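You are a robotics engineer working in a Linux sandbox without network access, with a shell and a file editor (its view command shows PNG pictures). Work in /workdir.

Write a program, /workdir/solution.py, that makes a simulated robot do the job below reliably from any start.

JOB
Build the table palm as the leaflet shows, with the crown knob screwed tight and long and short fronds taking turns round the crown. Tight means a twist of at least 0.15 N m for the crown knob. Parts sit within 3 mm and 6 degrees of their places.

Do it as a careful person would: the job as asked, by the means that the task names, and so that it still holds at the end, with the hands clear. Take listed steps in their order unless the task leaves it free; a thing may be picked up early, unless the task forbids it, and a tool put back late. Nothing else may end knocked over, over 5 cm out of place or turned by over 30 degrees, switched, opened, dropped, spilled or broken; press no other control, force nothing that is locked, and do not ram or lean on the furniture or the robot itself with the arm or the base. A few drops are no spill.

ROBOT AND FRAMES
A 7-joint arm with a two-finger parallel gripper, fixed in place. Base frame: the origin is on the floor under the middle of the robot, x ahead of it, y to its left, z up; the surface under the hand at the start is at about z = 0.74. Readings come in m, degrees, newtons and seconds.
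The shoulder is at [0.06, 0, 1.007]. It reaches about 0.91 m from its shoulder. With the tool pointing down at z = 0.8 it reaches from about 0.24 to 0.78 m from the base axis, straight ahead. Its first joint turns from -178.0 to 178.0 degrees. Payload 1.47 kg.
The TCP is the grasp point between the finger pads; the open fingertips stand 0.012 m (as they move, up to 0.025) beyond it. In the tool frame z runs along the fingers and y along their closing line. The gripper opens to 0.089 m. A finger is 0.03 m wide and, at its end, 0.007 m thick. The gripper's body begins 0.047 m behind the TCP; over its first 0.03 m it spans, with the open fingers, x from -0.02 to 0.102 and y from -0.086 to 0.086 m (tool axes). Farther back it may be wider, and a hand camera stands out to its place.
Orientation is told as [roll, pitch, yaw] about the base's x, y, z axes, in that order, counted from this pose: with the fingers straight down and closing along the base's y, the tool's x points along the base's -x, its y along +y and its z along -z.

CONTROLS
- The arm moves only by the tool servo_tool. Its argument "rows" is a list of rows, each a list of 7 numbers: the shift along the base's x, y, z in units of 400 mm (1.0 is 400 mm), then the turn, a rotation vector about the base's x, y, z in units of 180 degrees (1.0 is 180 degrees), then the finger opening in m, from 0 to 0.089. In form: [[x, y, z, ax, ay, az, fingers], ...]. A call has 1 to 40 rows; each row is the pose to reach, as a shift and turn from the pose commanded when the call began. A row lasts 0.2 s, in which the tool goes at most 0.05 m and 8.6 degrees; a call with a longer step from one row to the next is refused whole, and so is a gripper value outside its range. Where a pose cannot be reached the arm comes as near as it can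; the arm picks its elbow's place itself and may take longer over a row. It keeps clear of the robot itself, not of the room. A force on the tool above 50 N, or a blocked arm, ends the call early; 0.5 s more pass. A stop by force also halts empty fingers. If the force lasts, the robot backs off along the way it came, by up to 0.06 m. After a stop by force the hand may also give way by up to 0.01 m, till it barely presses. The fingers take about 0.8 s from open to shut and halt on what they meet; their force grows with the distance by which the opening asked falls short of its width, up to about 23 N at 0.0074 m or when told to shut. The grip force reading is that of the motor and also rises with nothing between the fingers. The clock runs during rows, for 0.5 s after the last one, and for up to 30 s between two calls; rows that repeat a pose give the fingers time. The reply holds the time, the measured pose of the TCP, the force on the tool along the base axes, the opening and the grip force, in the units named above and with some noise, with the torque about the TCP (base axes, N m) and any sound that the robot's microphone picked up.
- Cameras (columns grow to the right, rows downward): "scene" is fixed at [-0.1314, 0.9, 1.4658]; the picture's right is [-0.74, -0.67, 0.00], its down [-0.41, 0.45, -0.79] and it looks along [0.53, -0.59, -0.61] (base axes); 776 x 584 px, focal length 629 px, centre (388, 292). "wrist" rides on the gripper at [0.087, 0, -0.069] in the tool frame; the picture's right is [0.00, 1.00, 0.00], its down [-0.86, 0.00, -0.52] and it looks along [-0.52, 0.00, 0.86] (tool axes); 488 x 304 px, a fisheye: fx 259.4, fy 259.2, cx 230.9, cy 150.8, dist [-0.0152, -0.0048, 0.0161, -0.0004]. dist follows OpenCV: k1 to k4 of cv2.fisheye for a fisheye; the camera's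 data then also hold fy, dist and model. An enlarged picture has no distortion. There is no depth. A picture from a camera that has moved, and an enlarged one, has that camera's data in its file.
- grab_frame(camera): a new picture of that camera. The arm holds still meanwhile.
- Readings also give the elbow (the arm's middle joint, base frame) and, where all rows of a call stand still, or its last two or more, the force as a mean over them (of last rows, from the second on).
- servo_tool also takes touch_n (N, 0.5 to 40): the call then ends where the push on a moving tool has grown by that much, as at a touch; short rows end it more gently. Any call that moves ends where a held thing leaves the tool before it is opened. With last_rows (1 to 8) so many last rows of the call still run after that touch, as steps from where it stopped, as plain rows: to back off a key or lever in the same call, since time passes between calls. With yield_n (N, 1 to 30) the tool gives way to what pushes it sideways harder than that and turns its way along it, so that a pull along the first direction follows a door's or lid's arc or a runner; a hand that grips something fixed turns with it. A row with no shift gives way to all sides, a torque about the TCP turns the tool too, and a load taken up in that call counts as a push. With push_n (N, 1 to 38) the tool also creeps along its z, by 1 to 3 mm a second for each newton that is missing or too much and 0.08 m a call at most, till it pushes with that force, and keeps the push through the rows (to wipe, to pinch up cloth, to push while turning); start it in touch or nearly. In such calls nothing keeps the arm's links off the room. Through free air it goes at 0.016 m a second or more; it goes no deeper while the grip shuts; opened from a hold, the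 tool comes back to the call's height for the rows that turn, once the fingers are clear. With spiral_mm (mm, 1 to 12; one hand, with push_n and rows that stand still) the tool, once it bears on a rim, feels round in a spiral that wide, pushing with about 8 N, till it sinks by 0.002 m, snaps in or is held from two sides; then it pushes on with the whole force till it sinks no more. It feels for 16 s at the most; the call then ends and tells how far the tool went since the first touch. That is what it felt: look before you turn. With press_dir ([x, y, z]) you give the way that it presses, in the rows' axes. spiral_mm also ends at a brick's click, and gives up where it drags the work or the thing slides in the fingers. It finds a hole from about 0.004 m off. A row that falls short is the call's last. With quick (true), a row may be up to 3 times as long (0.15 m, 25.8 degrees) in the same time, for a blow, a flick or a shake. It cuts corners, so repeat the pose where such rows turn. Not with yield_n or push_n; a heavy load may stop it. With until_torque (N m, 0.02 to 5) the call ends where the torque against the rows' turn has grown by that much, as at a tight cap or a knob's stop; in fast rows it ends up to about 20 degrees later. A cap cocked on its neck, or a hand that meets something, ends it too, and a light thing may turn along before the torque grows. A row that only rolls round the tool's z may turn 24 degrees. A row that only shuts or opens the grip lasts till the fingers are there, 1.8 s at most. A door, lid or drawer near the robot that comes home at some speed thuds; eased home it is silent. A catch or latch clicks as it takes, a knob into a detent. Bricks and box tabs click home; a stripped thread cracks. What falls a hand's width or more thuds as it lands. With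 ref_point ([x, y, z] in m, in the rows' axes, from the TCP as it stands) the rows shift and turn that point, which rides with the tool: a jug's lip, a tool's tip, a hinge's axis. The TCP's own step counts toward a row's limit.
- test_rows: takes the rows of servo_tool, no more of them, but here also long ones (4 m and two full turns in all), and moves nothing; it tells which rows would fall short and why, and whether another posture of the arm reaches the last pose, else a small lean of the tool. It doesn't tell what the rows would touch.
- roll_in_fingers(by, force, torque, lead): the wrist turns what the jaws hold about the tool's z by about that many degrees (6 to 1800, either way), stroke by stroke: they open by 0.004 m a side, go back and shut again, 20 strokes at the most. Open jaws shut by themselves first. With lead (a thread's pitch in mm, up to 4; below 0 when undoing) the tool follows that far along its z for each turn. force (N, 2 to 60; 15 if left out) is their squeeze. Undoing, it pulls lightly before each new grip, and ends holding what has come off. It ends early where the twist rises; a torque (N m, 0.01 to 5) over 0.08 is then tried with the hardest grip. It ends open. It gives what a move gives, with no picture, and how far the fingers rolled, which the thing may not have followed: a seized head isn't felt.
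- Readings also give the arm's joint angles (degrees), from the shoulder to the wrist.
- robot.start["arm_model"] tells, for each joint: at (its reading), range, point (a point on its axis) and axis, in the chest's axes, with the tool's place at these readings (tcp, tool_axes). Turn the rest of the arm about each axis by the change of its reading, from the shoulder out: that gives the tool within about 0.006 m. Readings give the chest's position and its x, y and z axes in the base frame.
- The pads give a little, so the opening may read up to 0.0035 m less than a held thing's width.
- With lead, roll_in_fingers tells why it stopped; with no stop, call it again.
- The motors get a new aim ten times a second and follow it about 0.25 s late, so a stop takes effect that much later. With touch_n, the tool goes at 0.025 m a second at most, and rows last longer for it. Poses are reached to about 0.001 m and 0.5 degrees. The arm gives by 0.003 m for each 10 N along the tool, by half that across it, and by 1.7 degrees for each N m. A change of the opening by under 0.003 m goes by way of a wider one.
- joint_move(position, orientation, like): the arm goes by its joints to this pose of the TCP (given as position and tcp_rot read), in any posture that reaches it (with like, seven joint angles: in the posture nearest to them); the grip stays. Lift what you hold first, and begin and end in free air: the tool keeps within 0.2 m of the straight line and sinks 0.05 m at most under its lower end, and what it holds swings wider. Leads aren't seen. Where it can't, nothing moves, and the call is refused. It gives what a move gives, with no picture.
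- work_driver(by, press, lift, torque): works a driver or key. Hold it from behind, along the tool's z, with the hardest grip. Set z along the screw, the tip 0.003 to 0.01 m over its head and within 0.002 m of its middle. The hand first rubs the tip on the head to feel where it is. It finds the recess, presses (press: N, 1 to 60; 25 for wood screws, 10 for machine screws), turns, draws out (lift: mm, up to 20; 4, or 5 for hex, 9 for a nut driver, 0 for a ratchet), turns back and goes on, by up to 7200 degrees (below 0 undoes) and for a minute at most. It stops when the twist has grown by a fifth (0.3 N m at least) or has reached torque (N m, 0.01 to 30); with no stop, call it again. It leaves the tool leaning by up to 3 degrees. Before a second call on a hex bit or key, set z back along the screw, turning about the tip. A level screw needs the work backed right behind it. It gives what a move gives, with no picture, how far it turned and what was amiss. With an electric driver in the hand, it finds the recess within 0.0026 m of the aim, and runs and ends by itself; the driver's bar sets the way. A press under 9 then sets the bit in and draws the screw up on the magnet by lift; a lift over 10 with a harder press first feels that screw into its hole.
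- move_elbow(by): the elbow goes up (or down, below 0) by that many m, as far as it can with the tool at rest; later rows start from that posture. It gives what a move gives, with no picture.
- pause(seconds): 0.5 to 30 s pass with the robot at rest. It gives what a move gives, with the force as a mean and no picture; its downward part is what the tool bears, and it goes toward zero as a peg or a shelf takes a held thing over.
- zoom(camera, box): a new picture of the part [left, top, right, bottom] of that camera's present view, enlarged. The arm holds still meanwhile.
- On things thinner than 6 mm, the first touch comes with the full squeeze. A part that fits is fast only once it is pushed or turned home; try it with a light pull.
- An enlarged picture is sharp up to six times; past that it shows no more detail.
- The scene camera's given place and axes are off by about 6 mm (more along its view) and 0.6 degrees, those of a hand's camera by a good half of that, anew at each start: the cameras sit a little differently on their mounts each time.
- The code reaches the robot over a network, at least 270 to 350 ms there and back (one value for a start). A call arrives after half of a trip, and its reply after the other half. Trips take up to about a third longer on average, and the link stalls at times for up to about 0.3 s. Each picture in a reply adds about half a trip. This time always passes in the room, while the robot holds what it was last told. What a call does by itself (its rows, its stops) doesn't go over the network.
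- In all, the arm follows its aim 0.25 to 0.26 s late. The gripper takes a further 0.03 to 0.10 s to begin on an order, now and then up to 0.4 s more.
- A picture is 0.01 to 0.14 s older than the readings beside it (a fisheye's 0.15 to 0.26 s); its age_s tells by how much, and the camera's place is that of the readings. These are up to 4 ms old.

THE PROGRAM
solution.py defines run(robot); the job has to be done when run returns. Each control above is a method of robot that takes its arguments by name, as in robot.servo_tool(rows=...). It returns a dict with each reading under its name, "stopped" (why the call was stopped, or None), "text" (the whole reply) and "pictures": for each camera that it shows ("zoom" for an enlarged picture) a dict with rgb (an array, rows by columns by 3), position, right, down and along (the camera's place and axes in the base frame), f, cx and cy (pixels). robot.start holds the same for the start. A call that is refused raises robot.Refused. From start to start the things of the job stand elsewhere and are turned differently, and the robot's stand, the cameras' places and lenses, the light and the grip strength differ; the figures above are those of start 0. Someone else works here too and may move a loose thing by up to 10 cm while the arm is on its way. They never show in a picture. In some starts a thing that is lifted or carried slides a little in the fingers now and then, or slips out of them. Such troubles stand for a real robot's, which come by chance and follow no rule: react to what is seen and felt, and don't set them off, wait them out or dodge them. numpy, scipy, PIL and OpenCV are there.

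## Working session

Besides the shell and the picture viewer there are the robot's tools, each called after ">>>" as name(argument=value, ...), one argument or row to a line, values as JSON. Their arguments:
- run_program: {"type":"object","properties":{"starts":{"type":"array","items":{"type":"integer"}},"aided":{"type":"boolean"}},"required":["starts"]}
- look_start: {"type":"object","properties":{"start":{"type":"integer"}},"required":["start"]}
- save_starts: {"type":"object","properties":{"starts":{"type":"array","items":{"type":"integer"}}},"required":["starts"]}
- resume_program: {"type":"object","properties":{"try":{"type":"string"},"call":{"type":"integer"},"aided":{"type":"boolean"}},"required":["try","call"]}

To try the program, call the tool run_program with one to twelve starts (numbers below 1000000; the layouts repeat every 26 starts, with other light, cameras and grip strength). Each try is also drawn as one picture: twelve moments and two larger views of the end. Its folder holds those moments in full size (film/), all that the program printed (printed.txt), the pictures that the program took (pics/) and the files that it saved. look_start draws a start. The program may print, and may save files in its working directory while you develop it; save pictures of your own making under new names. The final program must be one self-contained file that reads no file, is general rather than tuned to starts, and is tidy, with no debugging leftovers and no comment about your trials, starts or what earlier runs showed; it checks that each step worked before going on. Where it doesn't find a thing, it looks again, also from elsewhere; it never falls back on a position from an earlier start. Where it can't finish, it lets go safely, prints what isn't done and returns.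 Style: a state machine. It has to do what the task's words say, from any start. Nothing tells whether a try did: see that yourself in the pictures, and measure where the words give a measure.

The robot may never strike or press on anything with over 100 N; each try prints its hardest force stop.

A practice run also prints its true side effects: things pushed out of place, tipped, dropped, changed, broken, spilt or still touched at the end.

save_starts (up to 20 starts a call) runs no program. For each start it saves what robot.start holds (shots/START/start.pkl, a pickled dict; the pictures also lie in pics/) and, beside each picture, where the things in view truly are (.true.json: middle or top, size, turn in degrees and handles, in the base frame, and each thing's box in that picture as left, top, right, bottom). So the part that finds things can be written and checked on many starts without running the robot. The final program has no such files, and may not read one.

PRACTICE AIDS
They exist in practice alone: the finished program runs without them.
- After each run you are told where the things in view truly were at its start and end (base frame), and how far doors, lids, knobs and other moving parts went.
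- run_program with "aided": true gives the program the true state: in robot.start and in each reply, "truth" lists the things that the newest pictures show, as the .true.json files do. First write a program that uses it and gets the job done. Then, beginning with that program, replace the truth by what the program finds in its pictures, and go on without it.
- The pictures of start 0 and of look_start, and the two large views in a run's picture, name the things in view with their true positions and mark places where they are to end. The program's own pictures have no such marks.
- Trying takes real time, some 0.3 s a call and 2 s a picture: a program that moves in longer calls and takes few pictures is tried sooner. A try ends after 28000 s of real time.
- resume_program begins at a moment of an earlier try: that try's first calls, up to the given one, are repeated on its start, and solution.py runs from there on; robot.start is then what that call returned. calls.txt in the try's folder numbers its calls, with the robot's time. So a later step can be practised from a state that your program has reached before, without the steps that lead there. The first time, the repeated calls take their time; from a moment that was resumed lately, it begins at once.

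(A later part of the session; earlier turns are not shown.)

```bash
cd /workdir; wc -l src/*.py; ls dev; ls runs | tail -30; cat src/a_core.py
```

```text
   269 src/a_core.py
    98 src/b_view.py
   227 src/c_fit.py
   139 src/d_find.py
   390 src/e_parts.py
   119 src/f_site.py
   267 src/g_plan.py
   259 src/h_arm.py
   528 src/i_job.py
  2296 total
a.txt
b.txt
build.py
c2.py
cal0.py
cal1.py
cl.sh
col.py
core0.py
dbg.py
e1.py
e2.py
ed.py
ext.py
fm.py
fr_long_24.npy
fr_long_26.npy
fr_short_24.npy
fr_short_26.npy
frfit.py
inst.pkl
inst_long.pkl
inst_short.pkl
kin1.py
kin2.py
l.txt
l4.txt
lib0.py
lint.py
mont.py
mounts.pkl
nt.sh
o.png
off.py
pix.npy
pk.npy
q1.py
q2.py
q3.py
q4.py
q5.py
q6.py
r1.py
r10.py
r2.py
r3.py
r4.py
r5.py
r6.py
r7.py
r8.py
r9.py
rectlib.py
s.txt
s1.py
s2.py
s3.py
s4.py
s4.txt
scene0.pkl
scene1.pkl
scene10.pkl
scene11.pkl
scene12.pkl
scene2.pkl
scene3.pkl
scene4.pkl
scene5.pkl
scene6.pkl
scene8.pkl
scene9.pkl
shape_long_24.npy
shape_long_25.npy
shape_long_26.npy
shape_short_24.npy
site0.pkl
site1.pkl
site10.pkl
site11.pkl
site12.pkl
site2.pkl
site3.pkl
site4.pkl
site5.pkl
site6.pkl
site8.pkl
site9.pkl
sol.py
t1.py
t10.py
t11.py
t12.py
t13.py
t14.py
t2.py
t3.py
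t4.py
t5.py
t6.py
t7.py
t8.py
t9.py
tb.sh
tr.py
trace.py
u1.py
u2.py
u3.py
u4.py
u5.py
u6.py
u7.py
u8.py
v1.py
v2.py
v3.py
x_collect.py
x_drop.py
x_ease.py
x_fronds.py
x_probe.py
015_start0
015_start10
015_start2
015_start4
015_start6
015_start8
015_start9
016_start10
016_start4
016_start6
017_start26
017_start27
017_start28
017_start29
017_start30
017_start31
017_start32
017_start33
017_start34
017_start35
017_start36
017_start37
018_start52
018_start53
018_start54
018_start55
018_start56
018_start58
018_start61
018_start62
"""Builds the table palm: trunk, coconut ring, crown, knob, then the long and the short fronds.

Lengths are in metres and angles in degrees. A pose is a 4 x 4 matrix in the base frame.
"""
import functools
import itertools

import cv2
import numpy as np
from scipy.optimize import least_squares
from scipy.spatial import ConvexHull, cKDTree
from scipy.spatial.transform import Rotation


class Trouble(Exception):
    """A step did not work; the state machine retries it."""


class Lost(Trouble):
    """Something is not where it was; the state machine looks over the whole table again."""


# ---------------------------------------------------------------- poses

X, Y, Z = np.eye(3)
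TOOL_DOWN = np.diag([-1.0, 1.0, -1.0])


def unit(v):
    v = np.asarray(v, float)
    return v / np.maximum(np.linalg.norm(v, axis=-1, keepdims=True), 1e-12)


def heading(azimuth, rise=0.0):
    a, r = np.radians([azimuth, rise])
    return np.array([np.cos(a) * np.cos(r), np.sin(a) * np.cos(r), np.sin(r)])


def azimuth_of(v):
    return np.degrees(np.arctan2(v[1], v[0]))


def wrap(angle):
    return (angle + 180.0) % 360.0 - 180.0


def angle_between(a, b):
    return np.degrees(np.arccos(np.clip(unit(a) @ unit(b), -1, 1)))


def pose(rotation=None, place=(0, 0, 0)):
    T = np.eye(4)
    if rotation is not None:
        T[:3, :3] = rotation
    T[:3, 3] = place
    return T


def spin(rotvec):
    return cv2.Rodrigues(np.radians(np.asarray(rotvec, float)))[0]


def rotvec_of(rotation):
    return Rotation.from_matrix(rotation).as_rotvec(degrees=True)


def frame(z, x):
    """The rotation with this z axis whose x axis is nearest to x."""
    z = unit(z)
    x = unit(x - z * (x @ z))
    return np.column_stack([x, np.cross(z, x), z])


def upright(T, place):
    """The pose T set straight by the least turn and brought to this place."""
    axis = np.cross(T[:3, 2], Z)
    return pose(spin(angle_between(T[:3, 2], Z) * unit(axis)) @ T[:3, :3], place)


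def inverse(T):
    return pose(T[:3, :3].T, -T[:3, :3].T @ T[:3, 3])


def apply(T, points):
    return np.asarray(points) @ T[:3, :3].T + T[:3, 3]


def shifted(T, by):
    return pose(T[:3, :3], T[:3, 3] + by)


def gap(A, B):
    """The distance and the angle between two poses."""
    cosine = (np.trace(A[:3, :3].T @ B[:3, :3]) - 1) / 2
    return np.linalg.norm(A[:3, 3] - B[:3, 3]), np.degrees(np.arccos(np.clip(cosine, -1, 1)))


def blend(A, B, share):
    turn = spin(share * rotvec_of(B[:3, :3] @ A[:3, :3].T))
    return pose(turn @ A[:3, :3], A[:3, 3] + share * (B[:3, 3] - A[:3, 3]))


def circle(radius, z=0.0, count=48):
    a = np.linspace(0, 2 * np.pi, count, endpoint=False)
    return np.column_stack([radius * np.cos(a), radius * np.sin(a), np.full(count, z)])


def grid(xs, ys, zs):
    return np.stack(np.meshgrid(xs, ys, zs, indexing="ij"), -1).reshape(-1, 3).astype(float)


# ---------------------------------------------------------------- the arm and the hand

CAMERA = pose(frame(np.array([-0.5171, 0, 0.8559]), Y), [0.0867, 0, -0.0691])
WIDE_OPEN = 0.089


def finger_tip(opening):
    """How far the fingertips stand beyond the TCP."""
    return np.interp(opening, [0, 0.02, 0.036, 0.055, 0.075, 0.089], [0.025, 0.0247, 0.0236, 0.021, 0.0165, 0.012])


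@functools.lru_cache(256)
def hand_boxes(opening):
    """The hand as boxes in the tool frame: their lower corners and their upper corners."""
    h, tip = opening / 2, finger_tip(opening)
    finger = [(0.015, h, h + 0.007, tip - 0.039, tip),
              (0.008, h + 0.007, h + 0.014, tip - 0.040, tip - 0.007),
              (0.014, h + 0.004, h + 0.018, tip - 0.072, tip - 0.039),
              (0.009, h + 0.018, h + 0.028, tip - 0.072, tip - 0.046),
              (0.009, h + 0.028, h + 0.040, tip - 0.080, tip - 0.055),
              (0.007, 0.040, 0.054 + 0.375 * opening, -0.085, tip - 0.060)]
    body = [(-0.022, 0.031, 0.051, -0.078, -0.047), (-0.030, 0.035, 0.051, -0.115, -0.078),
            (-0.040, 0.040, 0.052, -0.200, -0.115), (-0.057, -0.030, 0.017, -0.120, -0.079),
            (0.035, 0.080, 0.008, -0.125, -0.084), (0.074, 0.103, 0.016, -0.098, -0.060)]
    boxes = [((-x, y0, z0), (x, y1, z1)) for x, a, b, z0, z1 in finger for y0, y1 in ((a, b), (-b, -a))]
    boxes += [((x0, -y, z0), (x1, y, z1)) for x0, x1, y, z0, z1 in body]
    return np.array(boxes).transpose(1, 0, 2)


@functools.lru_cache(256)
def hand_corners(opening):
    low, high = hand_boxes(opening)
    return low[:, None] + grid((0, 1), (0, 1), (0, 1)) * (high - low)[:, None]


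class Kinematics:
    """The arm's joints, as the robot describes them at the start."""

    def __init__(self, start):
        model = start["arm_model"]
        chest = pose(np.array(start["chest axes"]).T, start["chest position"])
        self.zero = np.array(model["at"])
        self.low, self.high = np.array(model["range"]).T + [[4], [-4]]
        self.points = apply(chest, model["point"])
        self.axes = unit(np.array(model["axis"]) @ chest[:3, :3].T)
        self.home = chest @ pose(np.array(model["tool_axes"]).T, model["tcp"])
        self.home[:3, :3] = frame(self.home[:3, 2], self.home[:3, 0])
        self.shoulder = self.points[1]

    def forward(self, joints):
        """The tool's pose, and a point on each joint's axis with that axis."""
        R, t = np.eye(3), np.zeros(3)
        points, axes = np.empty((7, 3)), np.empty((7, 3))
        for i, change in enumerate(joints - self.zero):
            points[i], axes[i] = R @ self.points[i] + t, R @ self.axes[i]
            R = R @ spin(self.axes[i] * change)
            t = points[i] - R @ self.points[i]
        return pose(R, t) @ self.home, points, axes

    def solve(self, goal, seed, relax=0.0):
        """Joints near the seed that reach the goal, or None. relax draws the elbow upright."""
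        joints = np.array(seed, float)
        for count in range(40):
            T, points, axes = self.forward(joints)
            turn = cv2.Rodrigues(goal[:3, :3] @ T[:3, :3].T)[0].ravel()
            error = np.r_[goal[:3, 3] - T[:3, 3], 0.3 * turn]
            pull = relax if count < 10 else 0.0
            if not pull and np.linalg.norm(error) < 2e-4:
                return joints
            J = np.vstack([np.cross(axes, T[:3, 3] - points).T, 0.3 * axes.T])
            wish = -pull * np.radians(joints) * [0, 0, 1, 0, 0.3, 0, 0]
            step = np.degrees(wish + J.T @ np.linalg.solve(J @ J.T + 1e-4 * np.eye(6), error - J @ wish))
            joints += step * min(1.0, 25 / max(np.abs(step).max(), 1e-9))
            joints[:6] = np.clip(joints[:6], self.low[:6], self.high[:6])
        return None

    def posture(self, goal):
        """A natural posture for the goal, elbow up and the wrist within its range, or None."""
        bearing = azimuth_of(goal[:3, 3] - self.shoulder)
        for swing in (0, 35, -35):
            seed = np.array([bearing - swing, 0, swing, 120, 0, 60, 0.0])
            level = self.forward(seed)[0]
            seed[6] = azimuth_of(level[:3, :3].T @ frame(level[:3, 2], goal[:3, 0])[:, 0])
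            joints = self.solve(goal, seed, relax=0.0 if swing else 0.4)
            if joints is None:
                return None
            joints[6] = wrap(joints[6])
            if self.low[6] < joints[6] < self.high[6]:
                return joints
        return None

    def strain(self, joints):
        """0 for a comfortable posture, rising to about 1 at the end of a joint or with the arm stretched out."""
        room = np.minimum(joints - self.low, self.high - joints).min()
        return max(1 - room / 15, 0) + max(1 - joints[3] / 35, 0)

    def is_easy(self, goal):
        joints = self.posture(goal)
        return joints is not None and self.strain(joints) < 0.9

    def links(self, joints):
        """Centres of balls that cover the arm from the elbow to the wrist. Near its base the arm minds itself."""
        points = self.forward(joints)[1]
        balls = np.vstack([np.linspace(points[3], points[4], 7), np.linspace(points[4], points[6], 3)[1:]])
        return balls[np.linalg.norm(balls[:, :2] - self.shoulder[:2], axis=1) > 0.165]


class Obstacles:
    """Points to keep clear of, each with a margin of its own.

    floor gives the height of the ground under points; canopy gives a height that is safe even if things were moved.
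    """
    LINK_RADIUS = 0.058

    def __init__(self, clouds, floor, canopy):
        self.points = np.vstack([points for points, _ in clouds])
        self.margins = np.concatenate([np.zeros(len(points)) + margin for points, margin in clouds])
        self.tree = cKDTree(self.points)
        self.floor, self.canopy = floor, canopy

    def within(self, centre, radius):
        near = np.linalg.norm(self.points - centre, axis=1) < radius
        return Obstacles([(self.points[near], self.margins[near]), (centre[None] - Z, 0.0)], self.floor, self.canopy)

    def hand(self, tool, opening, sweep=0.0):
        """The least distance of the hand, as it comes so far along its fingers. Its tips may go close to the ground."""
        corners = apply(tool, hand_corners(opening).reshape(-1, 3))
        heights = corners[:, 2] - self.floor(corners)
        clear = min(heights[16:].min(), max(heights[:16].min(), 6 * heights[:16].min() - 0.003), 0.03)
        x, y, z = np.float32(tool[:3, :3].T @ (self.points - tool[:3, 3]).T)
        y = np.abs(y)
        near = (z < 0.055) & (z > -0.29) & (y < 0.11) & (x < 0.135) & (x > -0.09) & ((z < -0.015) | (np.abs(x) < 0.045))
        if clear > 0 and near.any():
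            low, high = hand_boxes(opening)
            low, high = np.float32(low - sweep * Z)[high[:, 1] > 0], np.float32(high)[high[:, 1] > 0]
            beyond = [np.maximum(low[:, [i]] - v[near], v[near] - high[:, [i]]) for i, v in enumerate((x, y, z))]
            distance = np.sqrt(sum(np.maximum(b, 0) ** 2 for b in beyond)) + np.minimum(np.maximum.reduce(beyond), 0)
            clear = min(clear, (distance.min(0) - self.margins[near]).min())
        return clear

    def cloud(self, points, radius=0.0):
        distance, nearest = self.tree.query(points, distance_upper_bound=radius + 0.06)
        distance -= np.append(self.margins, 0)[nearest]
        return np.minimum(distance, points[:, 2] - self.floor(points)).min(initial=1.0) - radius

    def way_out(self, place):
        """The level direction that leads away from what stands higher than this place."""
        offsets = place - self.points
        return unit(offsets[(offsets[:, 2] < -0.04) & (np.linalg.norm(offsets[:, :2], axis=1) < 0.2)].sum(0) * [1, 1, 0])

    def hides(self, eye, target, radius):
        """The share of a ball round the target that things between it and the eye cover."""
        depth = np.linalg.norm(target - eye)
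        local = (self.points - eye) @ frame(target - eye, X + 0.1 * Y)
        local = local[(local[:, 2] > 0.02) & (local[:, 2] < depth - 0.035)]
        seen = local[:, :2] * depth / local[:, 2:]
        cells = np.floor(seen[np.linalg.norm(seen, axis=1) < radius] / radius * 3)
        return len(np.unique(cells, axis=0)) / 32
```

```bash
cd /workdir; cat src/b_view.py src/c_fit.py src/d_find.py
```

```text
# ---------------------------------------------------------------- pictures

class CameraSetup:
    """How the wrist camera really sits on its mount, and the gains that take out its colour cast."""

    def __init__(self):
        self.mount = np.eye(4)
        self.gains = np.ones(3, np.float32)
        self.offsets = []

    def place(self, picture, tool):
        """The pose of an enlarged picture in the frame that the tool's readings are given in."""
        self.offsets.append(np.array(picture["position"]) - apply(tool, CAMERA[:3, 3]))
        return pose(frame(np.array(picture["along"]), np.array(picture["right"])), picture["position"])


class View:
    """An undistorted picture with the pose of its camera and of the hand."""

    def __init__(self, picture, camera, tool, opening):
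        self.raw = np.asarray(picture["rgb"])[..., :3]
        self.size = self.raw.shape[1::-1]
        self.focal = picture["f"]
        self.centre = np.array([picture["cx"], picture["cy"]]) - 0.5
        self.camera, self.tool, self.opening = camera, tool.copy(), opening
        self.told = camera.place(picture, tool)
        self.update()

    def update(self):
        """Takes on the camera's present calibration."""
        told = shifted(self.told, -np.median(self.camera.offsets, axis=0))
        body = pose(self.tool[:3, :3] @ CAMERA[:3, :3], told[:3, 3])
        self.pose = body @ self.camera.mount @ inverse(body) @ told
        self.eye = self.pose[:3, 3]
        self.cache = {}

    def cached(self, name, make):
        if name not in self.cache:
            self.cache[name] = make()
        return self.cache[name]

    def project(self, points):
        local = (np.asarray(points) - self.eye) @ self.pose[:3, :3]
        return local[..., :2] / np.maximum(local[..., 2:], 0.005) * self.focal + self.centre

    def rays(self, pixels):
        flat = (np.asarray(pixels, float) - self.centre) / self.focal
        return unit(np.concatenate([flat, np.ones(flat.shape[:-1] + (1,))], -1) @ self.pose[:3, :3].T)

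    def on_level(self, pixels, z):
        rays = self.rays(pixels)
        return self.eye + rays * (z - self.eye[2]) / np.minimum(rays[..., 2:], -1e-3)

    def plan(self, image, corner, step, size):
        """The image as it falls on a level plane: columns run along x from the corner, rows along y."""
        lens = np.array([[self.focal, 0, self.centre[0]], [0, self.focal, self.centre[1]], [0, 0, 1]])
        warp = lens @ self.pose[:3, :3].T @ np.column_stack([step * X, step * Y, np.array(corner) - self.eye])
        return cv2.warpPerspective(image, warp, tuple(size), flags=cv2.WARP_INVERSE_MAP | cv2.INTER_LINEAR)

    def sample(self, image, pixels):
        flat = np.float32(pixels).reshape(1, -1, 2)
        parts = [cv2.remap(image, flat[:, i:i + 30000], None, cv2.INTER_LINEAR)[0] for i in range(0, flat.shape[1], 30000)]
        return np.concatenate(parts).reshape(np.shape(pixels)[:-1] + image.shape[2:])

    def draw(self, hulls, grow=0):
        """A mask of what these convex bodies cover."""
        mask = np.zeros(self.size[::-1], np.uint8)
        if len(hulls):
            points, ends = np.vstack(hulls), np.cumsum([0] + [len(hull) for hull in hulls])
            pixels = self.project(points).clip(-9999, 9999).round().astype(np.int32)
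            ahead = np.maximum.reduceat((points - self.eye) @ self.pose[:3, 2], ends[:-1]) > 0.01
            for first, last in zip(ends[:-1][ahead], ends[1:][ahead]):
                cv2.fillConvexPoly(mask, cv2.convexHull(pixels[first:last]), 1)
        return cv2.dilate(mask, np.ones((2 * grow + 1,) * 2, np.uint8)) > 0

    @property
    def rgb(self):
        return self.cached("rgb", lambda: cv2.GaussianBlur(self.raw.astype(np.float32), (0, 0), 0.6) * self.camera.gains)

    @property
    def free(self):
        """1 where the hand is not in the way."""
        return self.cached("free", lambda: np.float32(~self.draw(apply(self.tool, hand_corners(self.opening)[:16]), 3)))

    @property
    def lit(self):
        """1 where the hand is not in the way and there is light enough to tell colours."""
        return self.cached("lit", lambda: self.free * (self.rgb.max(2) > 20))

    @property
    def tint(self):
        """Green against red and green against blue, as logarithms."""
        def make():
            red, green, blue = cv2.split(np.log(self.rgb + 6))
            return green - red, green - blue
        return self.cached("tint", make)


# ---------------------------------------------------------------- searching and fitting

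class Field:
    """A level grid over part of the table, onto which the pictures are laid."""

    def __init__(self, low, high, step):
        self.low, self.step = np.array(low[:2], float), step
        self.size = np.ceil((np.array(high[:2]) - self.low) / step).astype(int) + 1

    def places(self, z=0.0):
        xs, ys = (self.low[i] + self.step * np.arange(self.size[i]) for i in (0, 1))
        return grid(xs, ys, [z]).reshape(len(xs), len(ys), 3).transpose(1, 0, 2)

    def lay(self, views, evidence, z, least=1.0):
        """The mean, at the height z, of what the views that see a place say about it."""
        total, weight = np.zeros((2, *self.size[::-1]), np.float32)
        for view in views:
            seen = view.plan(view.free, (*self.low, z), self.step, self.size)
            total += seen * view.plan(evidence(view), (*self.low, z), self.step, self.size)
            weight += seen
        return total / np.maximum(weight, least)

    def gather(self, layers, points):
        """For every place the sum of the layers, each read at its point's offset from there."""
        total = np.zeros(self.size[::-1], np.float32)
        (w, h), offsets = self.size, np.round(np.asarray(points)[:, :2] / self.step).astype(int)
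        for layer, (i, j) in zip(layers, offsets):
            if abs(i) < w and abs(j) < h:
                total[max(0, -j):h - max(0, j), max(0, -i):w - max(0, i)] += \
                    layer[max(0, j):h + min(0, j), max(0, i):w + min(0, i)]
        return total

    def search(self, layers, points, yaws):
        """The mean score of a pattern of points at every place, and the yaw that gives it."""
        best = np.full(self.size[::-1], -np.inf, np.float32)
        turned = np.zeros(self.size[::-1], np.float32)
        for yaw in yaws:
            score = self.gather(layers, points @ spin(yaw * Z).T)
            turned[score > best] = yaw
            np.maximum(best, score, out=best)
        return best / len(points), turned

    def peaks(self, score, turned, z, apart, least):
        """The local best scores with their poses, the best first."""
        size = 2 * int(apart / self.step) + 1
        rows, columns = np.nonzero((score >= cv2.dilate(score, np.ones((size, size), np.uint8))) & (score > least))
        found = []
        for j, i in sorted(zip(rows, columns), key=lambda cell: -score[cell]):
            T = pose(spin((0 if turned is None else turned[j, i]) * Z), [*(self.low + self.step * np.array([i, j])), z])
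            if all(gap(T, other)[0] > apart for _, other in found):
                found.append((float(score[j, i]), T))
        return found


SLIDE = np.eye(6)[[0, 1]]
SHIFT = np.eye(6)[[0, 1, 2]]
FLAT = np.eye(6)[[0, 1, 5]]
LEANING = np.eye(6)[[0, 1, 2, 3, 4]]
ANYHOW = np.eye(6)


def nudged(T, change, about):
    """The pose after a shift (mm) and a turn (degrees) about a point of the thing, both in base axes."""
    turn, pivot = spin(change[3:]), apply(T, about)
    return pose(turn @ T[:3, :3], pivot + turn @ (T[:3, 3] - pivot) + change[:3] / 1000)


def loop(points):
    """A closed curve as points with their tangents."""
    return np.hstack([points, unit(np.roll(points, -1, 0) - np.roll(points, 1, 0))])


def rectangle(length, width, z=0.0, count=6):
    corners = np.array([[1, 1, 0], [-1, 1, 0], [-1, -1, 0], [1, -1, 0]]) * [length / 2, width / 2, 0] + z * Z
    return np.array([[*(a + share * (b - a)), *unit(b - a)] for a, b in zip(corners, np.roll(corners, -1, 0))
                     for share in np.linspace(0.15, 0.85, count)])


def contrast(view):
    return view.cached("contrast", lambda: np.log(view.rgb + 12))


def across(view, curves, T):
    """Where the points of curves lie in the picture, and the directions across the curves there."""
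    points = apply(T, curves[:, :3])
    pixels = view.project(points)
    return pixels, unit(view.project(points + 0.001 * curves[:, 3:] @ T[:3, :3].T) - pixels)[:, ::-1] * [1, -1]


def fit_edges(views, curves, T, freedom, reaches, image=contrast, stiffness=0.01, covers=()):
    """Moves a thing till its curves lie on edges. Returns its pose and the share of points with an edge.

    The curves may be a function of view and pose. reaches tells, round by round, how far to each side an edge is sought;
    covers are bodies in the way.
    """
    curves_in = curves if callable(curves) else lambda *_, fixed=curves: fixed
    start, change, about = T, np.zeros(len(freedom)), curves_in(views[0], T)[:, :3].mean(0)
    masks = [np.float32(view.free * ~view.draw(covers, 2)) if len(covers) else view.free for view in views]
    support = 0.0
    for reach in reaches:
        matches, in_sight = [], 0
        for view, mask in zip(views, masks):
            curves = curves_in(view, T)
            pixels, normals = across(view, curves, T)
            scale = view.focal / np.linalg.norm(T[:3, 3] - view.eye)
            half = max(reach * scale, 2.0)
            offsets = np.linspace(-half, half, 2 * int(half * 1.5) + 1)
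            spots = pixels[:, None] + offsets[:, None] * normals[:, None]
            step = normals[:, None] * max(0.8, 0.00015 * scale)
            rise = view.sample(image(view), spots + step) - view.sample(image(view), spots - step)
            strength = np.linalg.norm(rise.reshape(*spots.shape[:2], -1), axis=2)
            peak = (strength * np.exp(-0.5 * (offsets / half) ** 2))[:, 1:-1].argmax(1) + 1
            a, b, c = (strength[np.arange(len(peak)), peak + k] for k in (-1, 0, 1))
            fine = np.clip((a - c) / np.minimum(2 * (a + c - 2 * b), -1e-6), -1, 1)
            seen = view.sample(mask, spots).min(1) > 0.99
            good = seen & (b > 0.035) & (b >= np.maximum(a, c))
            found = pixels + (offsets[peak] + fine * (offsets[1] - offsets[0]))[:, None] * normals
            matches.append((view, curves[good, :3], found[good], normals[good] * 1000 / scale, np.minimum(b[good] / 0.15, 1)))
            in_sight += seen.sum()
        if sum(len(match[1]) for match in matches) < 12:
            return T, 0.0

        def misses(x):
            moved = nudged(start, x @ freedom, about)
            return np.concatenate([((view.project(apply(moved, points)) - found) * normals).sum(1)
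                                   for view, points, found, normals, _ in matches])

        trust = np.concatenate([match[4] for match in matches])
        for _ in range(4):
            miss = misses(change)
            J = np.column_stack([(misses(change + 0.01 * e) - miss) / 0.01 for e in np.eye(len(freedom))])
            weight = trust / (1 + (miss / (250 * reach)) ** 2)
            change = change - np.linalg.solve(J.T @ (J * weight[:, None]) + stiffness * np.eye(len(freedom)),
                                              J.T @ (weight * miss) + stiffness * change)
        T = nudged(start, change @ freedom, about)
        support = (np.abs(misses(change)) < 500 * reach).sum() / max(in_sight, 0.3 * len(curves))
    return T, support


class Shape:
    """A thing as convex pieces, in its own frame."""

    def __init__(self, pieces):
        self.pieces = pieces
        self.points = np.vstack(pieces)
        ends = np.cumsum([0] + [len(piece) for piece in pieces])
        self.spans = [slice(a, b) for a, b in zip(ends, ends[1:])]
        self.middle = (self.points.min(0) + self.points.max(0)) / 2

    def bodies(self, T):
        points = apply(T, self.points)
        return [points[span] for span in self.spans]


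class Window:
    """The part of a view round a thing, in cells of a given size, with what is seen of the thing there."""

    def __init__(self, view, shape, T, cell, image, open_to_view):
        self.view, self.shape = view, shape
        self.scale = min(np.linalg.norm(apply(T, shape.middle) - view.eye) / view.focal / cell, 1.0)
        pixels = view.project(apply(T, shape.points)).clip(0, view.size)
        self.corner = pixels.min(0) - 6 / self.scale
        self.size = tuple((np.ptp(pixels, axis=0) * self.scale).astype(int) + 13)
        self.seen, self.care = self.cut(image), self.cut(open_to_view) > 0.8

    def cut(self, image):
        warp = np.column_stack([np.eye(2), -self.corner]) * self.scale
        return cv2.warpAffine(cv2.GaussianBlur(image, (0, 0), 0.3 / self.scale), warp, self.size)

    def render(self, T):
        canvas = np.zeros((4 * self.size[1], 4 * self.size[0]), np.uint8)
        cells = (self.view.project(apply(T, self.shape.points)) - self.corner) * self.scale
        points = (64 * cells + 24).clip(-1e5, 1e5).round().astype(np.int32)
        for span in self.shape.spans:
            cv2.fillConvexPoly(canvas, cv2.convexHull(points[span]), 255, cv2.LINE_8, 4)
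        return cv2.resize(canvas, self.size, interpolation=cv2.INTER_AREA) / np.float32(255)

    def watch(self, T):
        """Limits the comparison to the thing's outline at this pose and a band round it."""
        self.band = self.care & (cv2.dilate(self.render(T), np.ones((7, 7), np.uint8)) > 0.1)

    def misses(self, T):
        return cv2.GaussianBlur((self.render(T) - self.seen) * self.band, (0, 0), 0.8)[self.band]


def fit_outline(views, shape, T, freedom, cells, image, covers=(), stiffness=0.02, about=None):
    """Moves a thing till its outline matches an image of each view, in ever finer cells.

    Returns its pose, the overlap (0 to 1) of outline and image, and how many whole views of it there are.
    """
    about = shape.middle if about is None else about
    lever = np.linalg.norm(np.ptp(shape.points, axis=0)) / 3
    masks = [np.float32(view.lit * ~view.draw(covers, 1)) for view in views]
    start, change, windows = T, np.zeros(len(freedom)), []
    for cell in cells:
        steps = 0.4 * cell * np.abs(freedom) @ np.repeat([1000, np.degrees(1 / lever)], 3)
        windows = [Window(view, shape, T, cell, image(view), mask) for view, mask in zip(views, masks)]

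        def misses(x):
            moved = nudged(start, x @ freedom, about)
            return np.concatenate([window.misses(moved) for window in windows])

        for _ in range(5):
            for window in windows:
                window.watch(T)
            if sum(window.band.sum() for window in windows) < 20:
                return T, 0.0, 0.0
            miss = misses(change)
            J = np.column_stack([(misses(change + step) - misses(change - step)) / 2 for step in np.diag(steps)]) / steps
            weight = 1 / (1 + (miss / 0.5) ** 2)
            step = -np.linalg.solve(J.T @ (J * weight[:, None]) + np.diag(stiffness + 0.02 / steps ** 2),
                                    J.T @ (weight * miss) + stiffness * change)
            size = np.abs(step / steps).max()
            change = change + step * min(1.3, 6 / max(size, 1e-9))
            T = nudged(start, change @ freedom, about)
            if size < 0.2:
                break
    common = either = sights = 0.0
    for window in windows:
        window.watch(T)
        drawn = window.render(T)
        common += np.minimum(drawn, window.seen)[window.band].sum()
        either += np.maximum(drawn, window.seen)[window.band].sum()
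        sights += drawn[window.band].sum() / max(drawn.sum(), 1)
    return T, common / max(either, 1), sights


# ---------------------------------------------------------------- the pot, the leaflet and the boards

WORK_AREA = (0.15, -0.66), (0.92, 0.80)
TABLE_HEIGHT = 0.74
POT_HEIGHT, POT_RADIUS, GRAVEL_RADIUS = 0.038, 0.076, 0.068
GRAVEL_TINT = np.array([-0.04, 0.14])
SHEET_WIDTH, SHEET_LENGTH, SHEET_SLOPE = 0.42, 0.297, 59.0
BOARD_HEIGHT, PARTS_BOARD, RACK_BOARD = 0.008, (0.18, 0.30), (0.30, 0.26)
HOLDER_SIZE, HOLDER_HEIGHT = (0.022, 0.024), 0.016
HOLDERS = grid((-0.1343, 0.0055), (-0.0975, -0.0325, 0.0325, 0.0975), [HOLDER_HEIGHT])


def blueness(view):
    return view.cached("blueness", lambda: (view.rgb[..., 2] - view.rgb[..., 0]) / 80)


def find_pot(views, level, low=WORK_AREA[0], high=WORK_AREA[1]):
    """The middle of the gravel, from the newest view that shows the pot's blue rim, or None."""
    field = Field(low, high, 0.002)
    rim, inside = circle(0.072, count=40), circle(0.062, count=40)
    for view in reversed(views):
        blue = field.lay([view], lambda v: np.clip((v.tint[0] - v.tint[1] - 0.05) * 4, 0, 1), level)
        score = field.gather([blue] * 40 + [-blue] * 40, np.vstack([rim, inside])) / 40
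        for _, T in field.peaks(score, None, level, 0.1, 0.35)[:1]:
            return T
    return None


def fit_pot(views, T, finest=0.001, covers=()):
    reaches = [reach for reach in (0.008, 0.004, 0.002, 0.001) if reach >= finest]
    T, support = fit_edges(views, loop(circle(GRAVEL_RADIUS, count=120)), T, SLIDE, reaches, blueness, covers=covers)
    return T if support > 0.5 else None


def balance(camera, views, centre):
    """Sets the camera's gains so that the gravel shows its true colour."""
    gravel = np.vstack([circle(radius, count=200) for radius in (0.03, 0.04, 0.05)]) + centre
    colours = [view.sample(np.float32(view.raw), view.project(gravel)).mean(0) for view in views
               if view.sample(view.free, view.project(gravel)).min() > 0.99 and fit_pot([view], pose(None, centre), 0.004) is not None]
    if colours:
        red, green, blue = np.median(colours, axis=0)
        camera.gains = np.float32([green / red, 1, green / blue] * np.exp(-np.insert(GRAVEL_TINT, 1, 0)))


def match_gravel(views, centre):
    """Follows patches of gravel through the views: rows of view number, patch number and pixel."""
    step, half, reach = 0.0003, 14, 45
    corner = centre - [250 * step, 250 * step, 0]
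    plans = [view.plan(np.float32(view.raw[..., 1]), corner, step, (500, 500)) for view in views]
    spots = [(i, j) for i in range(70, 440, 30) for j in range(70, 440, 30) if 40 < np.hypot(i - 250, j - 250) < 185]
    rows = []
    for (k, plan), (n, (i, j)) in itertools.product(enumerate(plans), enumerate(spots)):
        patch = plans[0][j - half:j + half + 1, i - half:i + half + 1]
        area = plan[j - half - reach:j + half + reach + 1, i - half - reach:i + half + reach + 1]
        score = cv2.matchTemplate(area, patch, cv2.TM_CCOEFF_NORMED)
        _, best, _, (a, b) = cv2.minMaxLoc(score)
        if best > 0.8 and 0 < min(a, b) and max(a, b) < 2 * reach:
            fine = [(before - after) / (2 * (before + after - 2 * best))
                    for before, after in (score[b, [a - 1, a + 1]], score[[b - 1, b + 1], a])]
            place = corner + step * np.r_[np.add([i + a - reach, j + b - reach], fine), 0]
            rows.append((k, n, *views[k].project(place)))
    return np.array(rows)


def calibrate(camera, views, centre):
    """Sets the camera's mount so that all views agree on the gravel. Returns the gravel's height, or None."""
    rows = match_gravel(views, centre)
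    which, patch = rows[:, 0].astype(int), np.unique(rows[:, 1], return_inverse=True)[1]
    if (np.bincount(which) > 30).sum() < 6:
        return None

    def misses(x):
        camera.mount = pose(spin(x[3:6]), x[:3] / 1000)
        places = np.zeros((len(rows), 2))
        for k, view in enumerate(views):
            view.update()
            places[which == k] = view.on_level(rows[which == k, 2:], centre[2] + x[6] / 1000)[:, :2]
        mean = np.column_stack([np.bincount(patch, places[:, i]) / np.bincount(patch) for i in (0, 1)])
        return np.r_[((places - mean[patch]) * 30 / mean.std(0).mean()).ravel(), 0.05 * x[:3]]

    fit = least_squares(misses, np.zeros(7), loss="soft_l1", f_scale=0.15)
    if np.median(np.abs(misses(fit.x))) > 0.25:
        camera.mount = np.eye(4)
        return None
    return centre[2] + fit.x[6] / 1000


def sheet_points(ups, acrosses):
    return np.array([up * heading(0, SHEET_SLOPE) + across * Y for up in ups for across in acrosses])


def find_leaflet(views, table):
    """The pose of the middle of the leaflet's lower edge, x pointing behind it, or None."""
    def paper(view):
        a, b = view.tint
        return view.cached("paper", lambda: np.float32((np.abs(a - 0.03) < 0.11) & (np.abs(b) < 0.13) & (view.rgb[..., 1] > 45)))

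    field, edge = Field((0.1, -0.8), (1.2, 1.0), 0.006), SHEET_WIDTH / 2
    ups = (0.008, 0.05, 0.10, 0.15)
    on = np.vstack([sheet_points(ups[:1], np.linspace(0.008 - edge, edge - 0.008, 16)),
                    sheet_points(ups[1:], np.linspace(0.008 - edge, edge - 0.008, 5))])
    off = np.vstack([grid([-0.008], np.linspace(-edge, edge, 16), [0]), sheet_points(ups, (-edge - 0.01, edge + 0.01))])
    levels = {z: field.lay(views, paper, table + z) for z in set(on[:, 2]) | set(off[:, 2])}
    layers = [levels[z] for z in on[:, 2]] + [-levels[z] for z in off[:, 2]]
    score, turned = field.search(layers, np.vstack([on, off]), range(-180, 180, 2))
    found = field.peaks(score, turned, table, 0.3, 0.25)
    return found[0][1] if found else None


def find_board(views, table, size, holders=()):
    """The pose of the middle of a light board's top, or None."""
    def lightness(view):
        return view.cached("lightness", lambda: contrast(view)[..., 1] * np.float32(view.tint[0] < 0.1)
                           + np.float32(view.tint[0] >= 0.1) * np.median(contrast(view)[..., 1]))

    top, field = table + BOARD_HEIGHT, Field(*WORK_AREA, 0.003)
    light = cv2.GaussianBlur(field.lay(views, lightness, top, 1e-3), (0, 0), 1)
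    slope = [np.clip(cv2.Sobel(light, cv2.CV_32F, *order) / 0.5, -1, 1) for order in ((1, 0), (0, 1))]
    outline = rectangle(*size, count=10)
    best = (0.3, None)
    for yaw in range(-90, 90, 2):
        turn = spin(yaw * Z)
        inward = [slope[0] * n[0] + slope[1] * n[1] for n in np.cross(Z, outline[::10, 3:]) @ turn.T]
        score = field.gather([side for side in inward for _ in range(10)], outline[:, :3] @ turn.T) / len(outline)
        j, i = np.unravel_index(score.argmax(), score.shape)
        if score[j, i] > best[0]:
            best = score[j, i], pose(turn, [*(field.low + field.step * np.array([i, j])), top])
    if best[1] is None:
        return None
    T = fit_edges(views, rectangle(*size, count=20), best[1], FLAT, (0.005, 0.003, 0.002), lightness)[0]
    if len(holders):
        def brightness(candidate):
            spots = apply(candidate, holders)
            return sum((view.sample(lightness(view), view.project(spots)) * view.sample(view.free, view.project(spots))).sum()
                       / max(view.sample(view.free, view.project(spots)).sum(), 1) for view in views)
        T = min((T, T @ pose(spin(180 * Z))), key=brightness)
    return T
```

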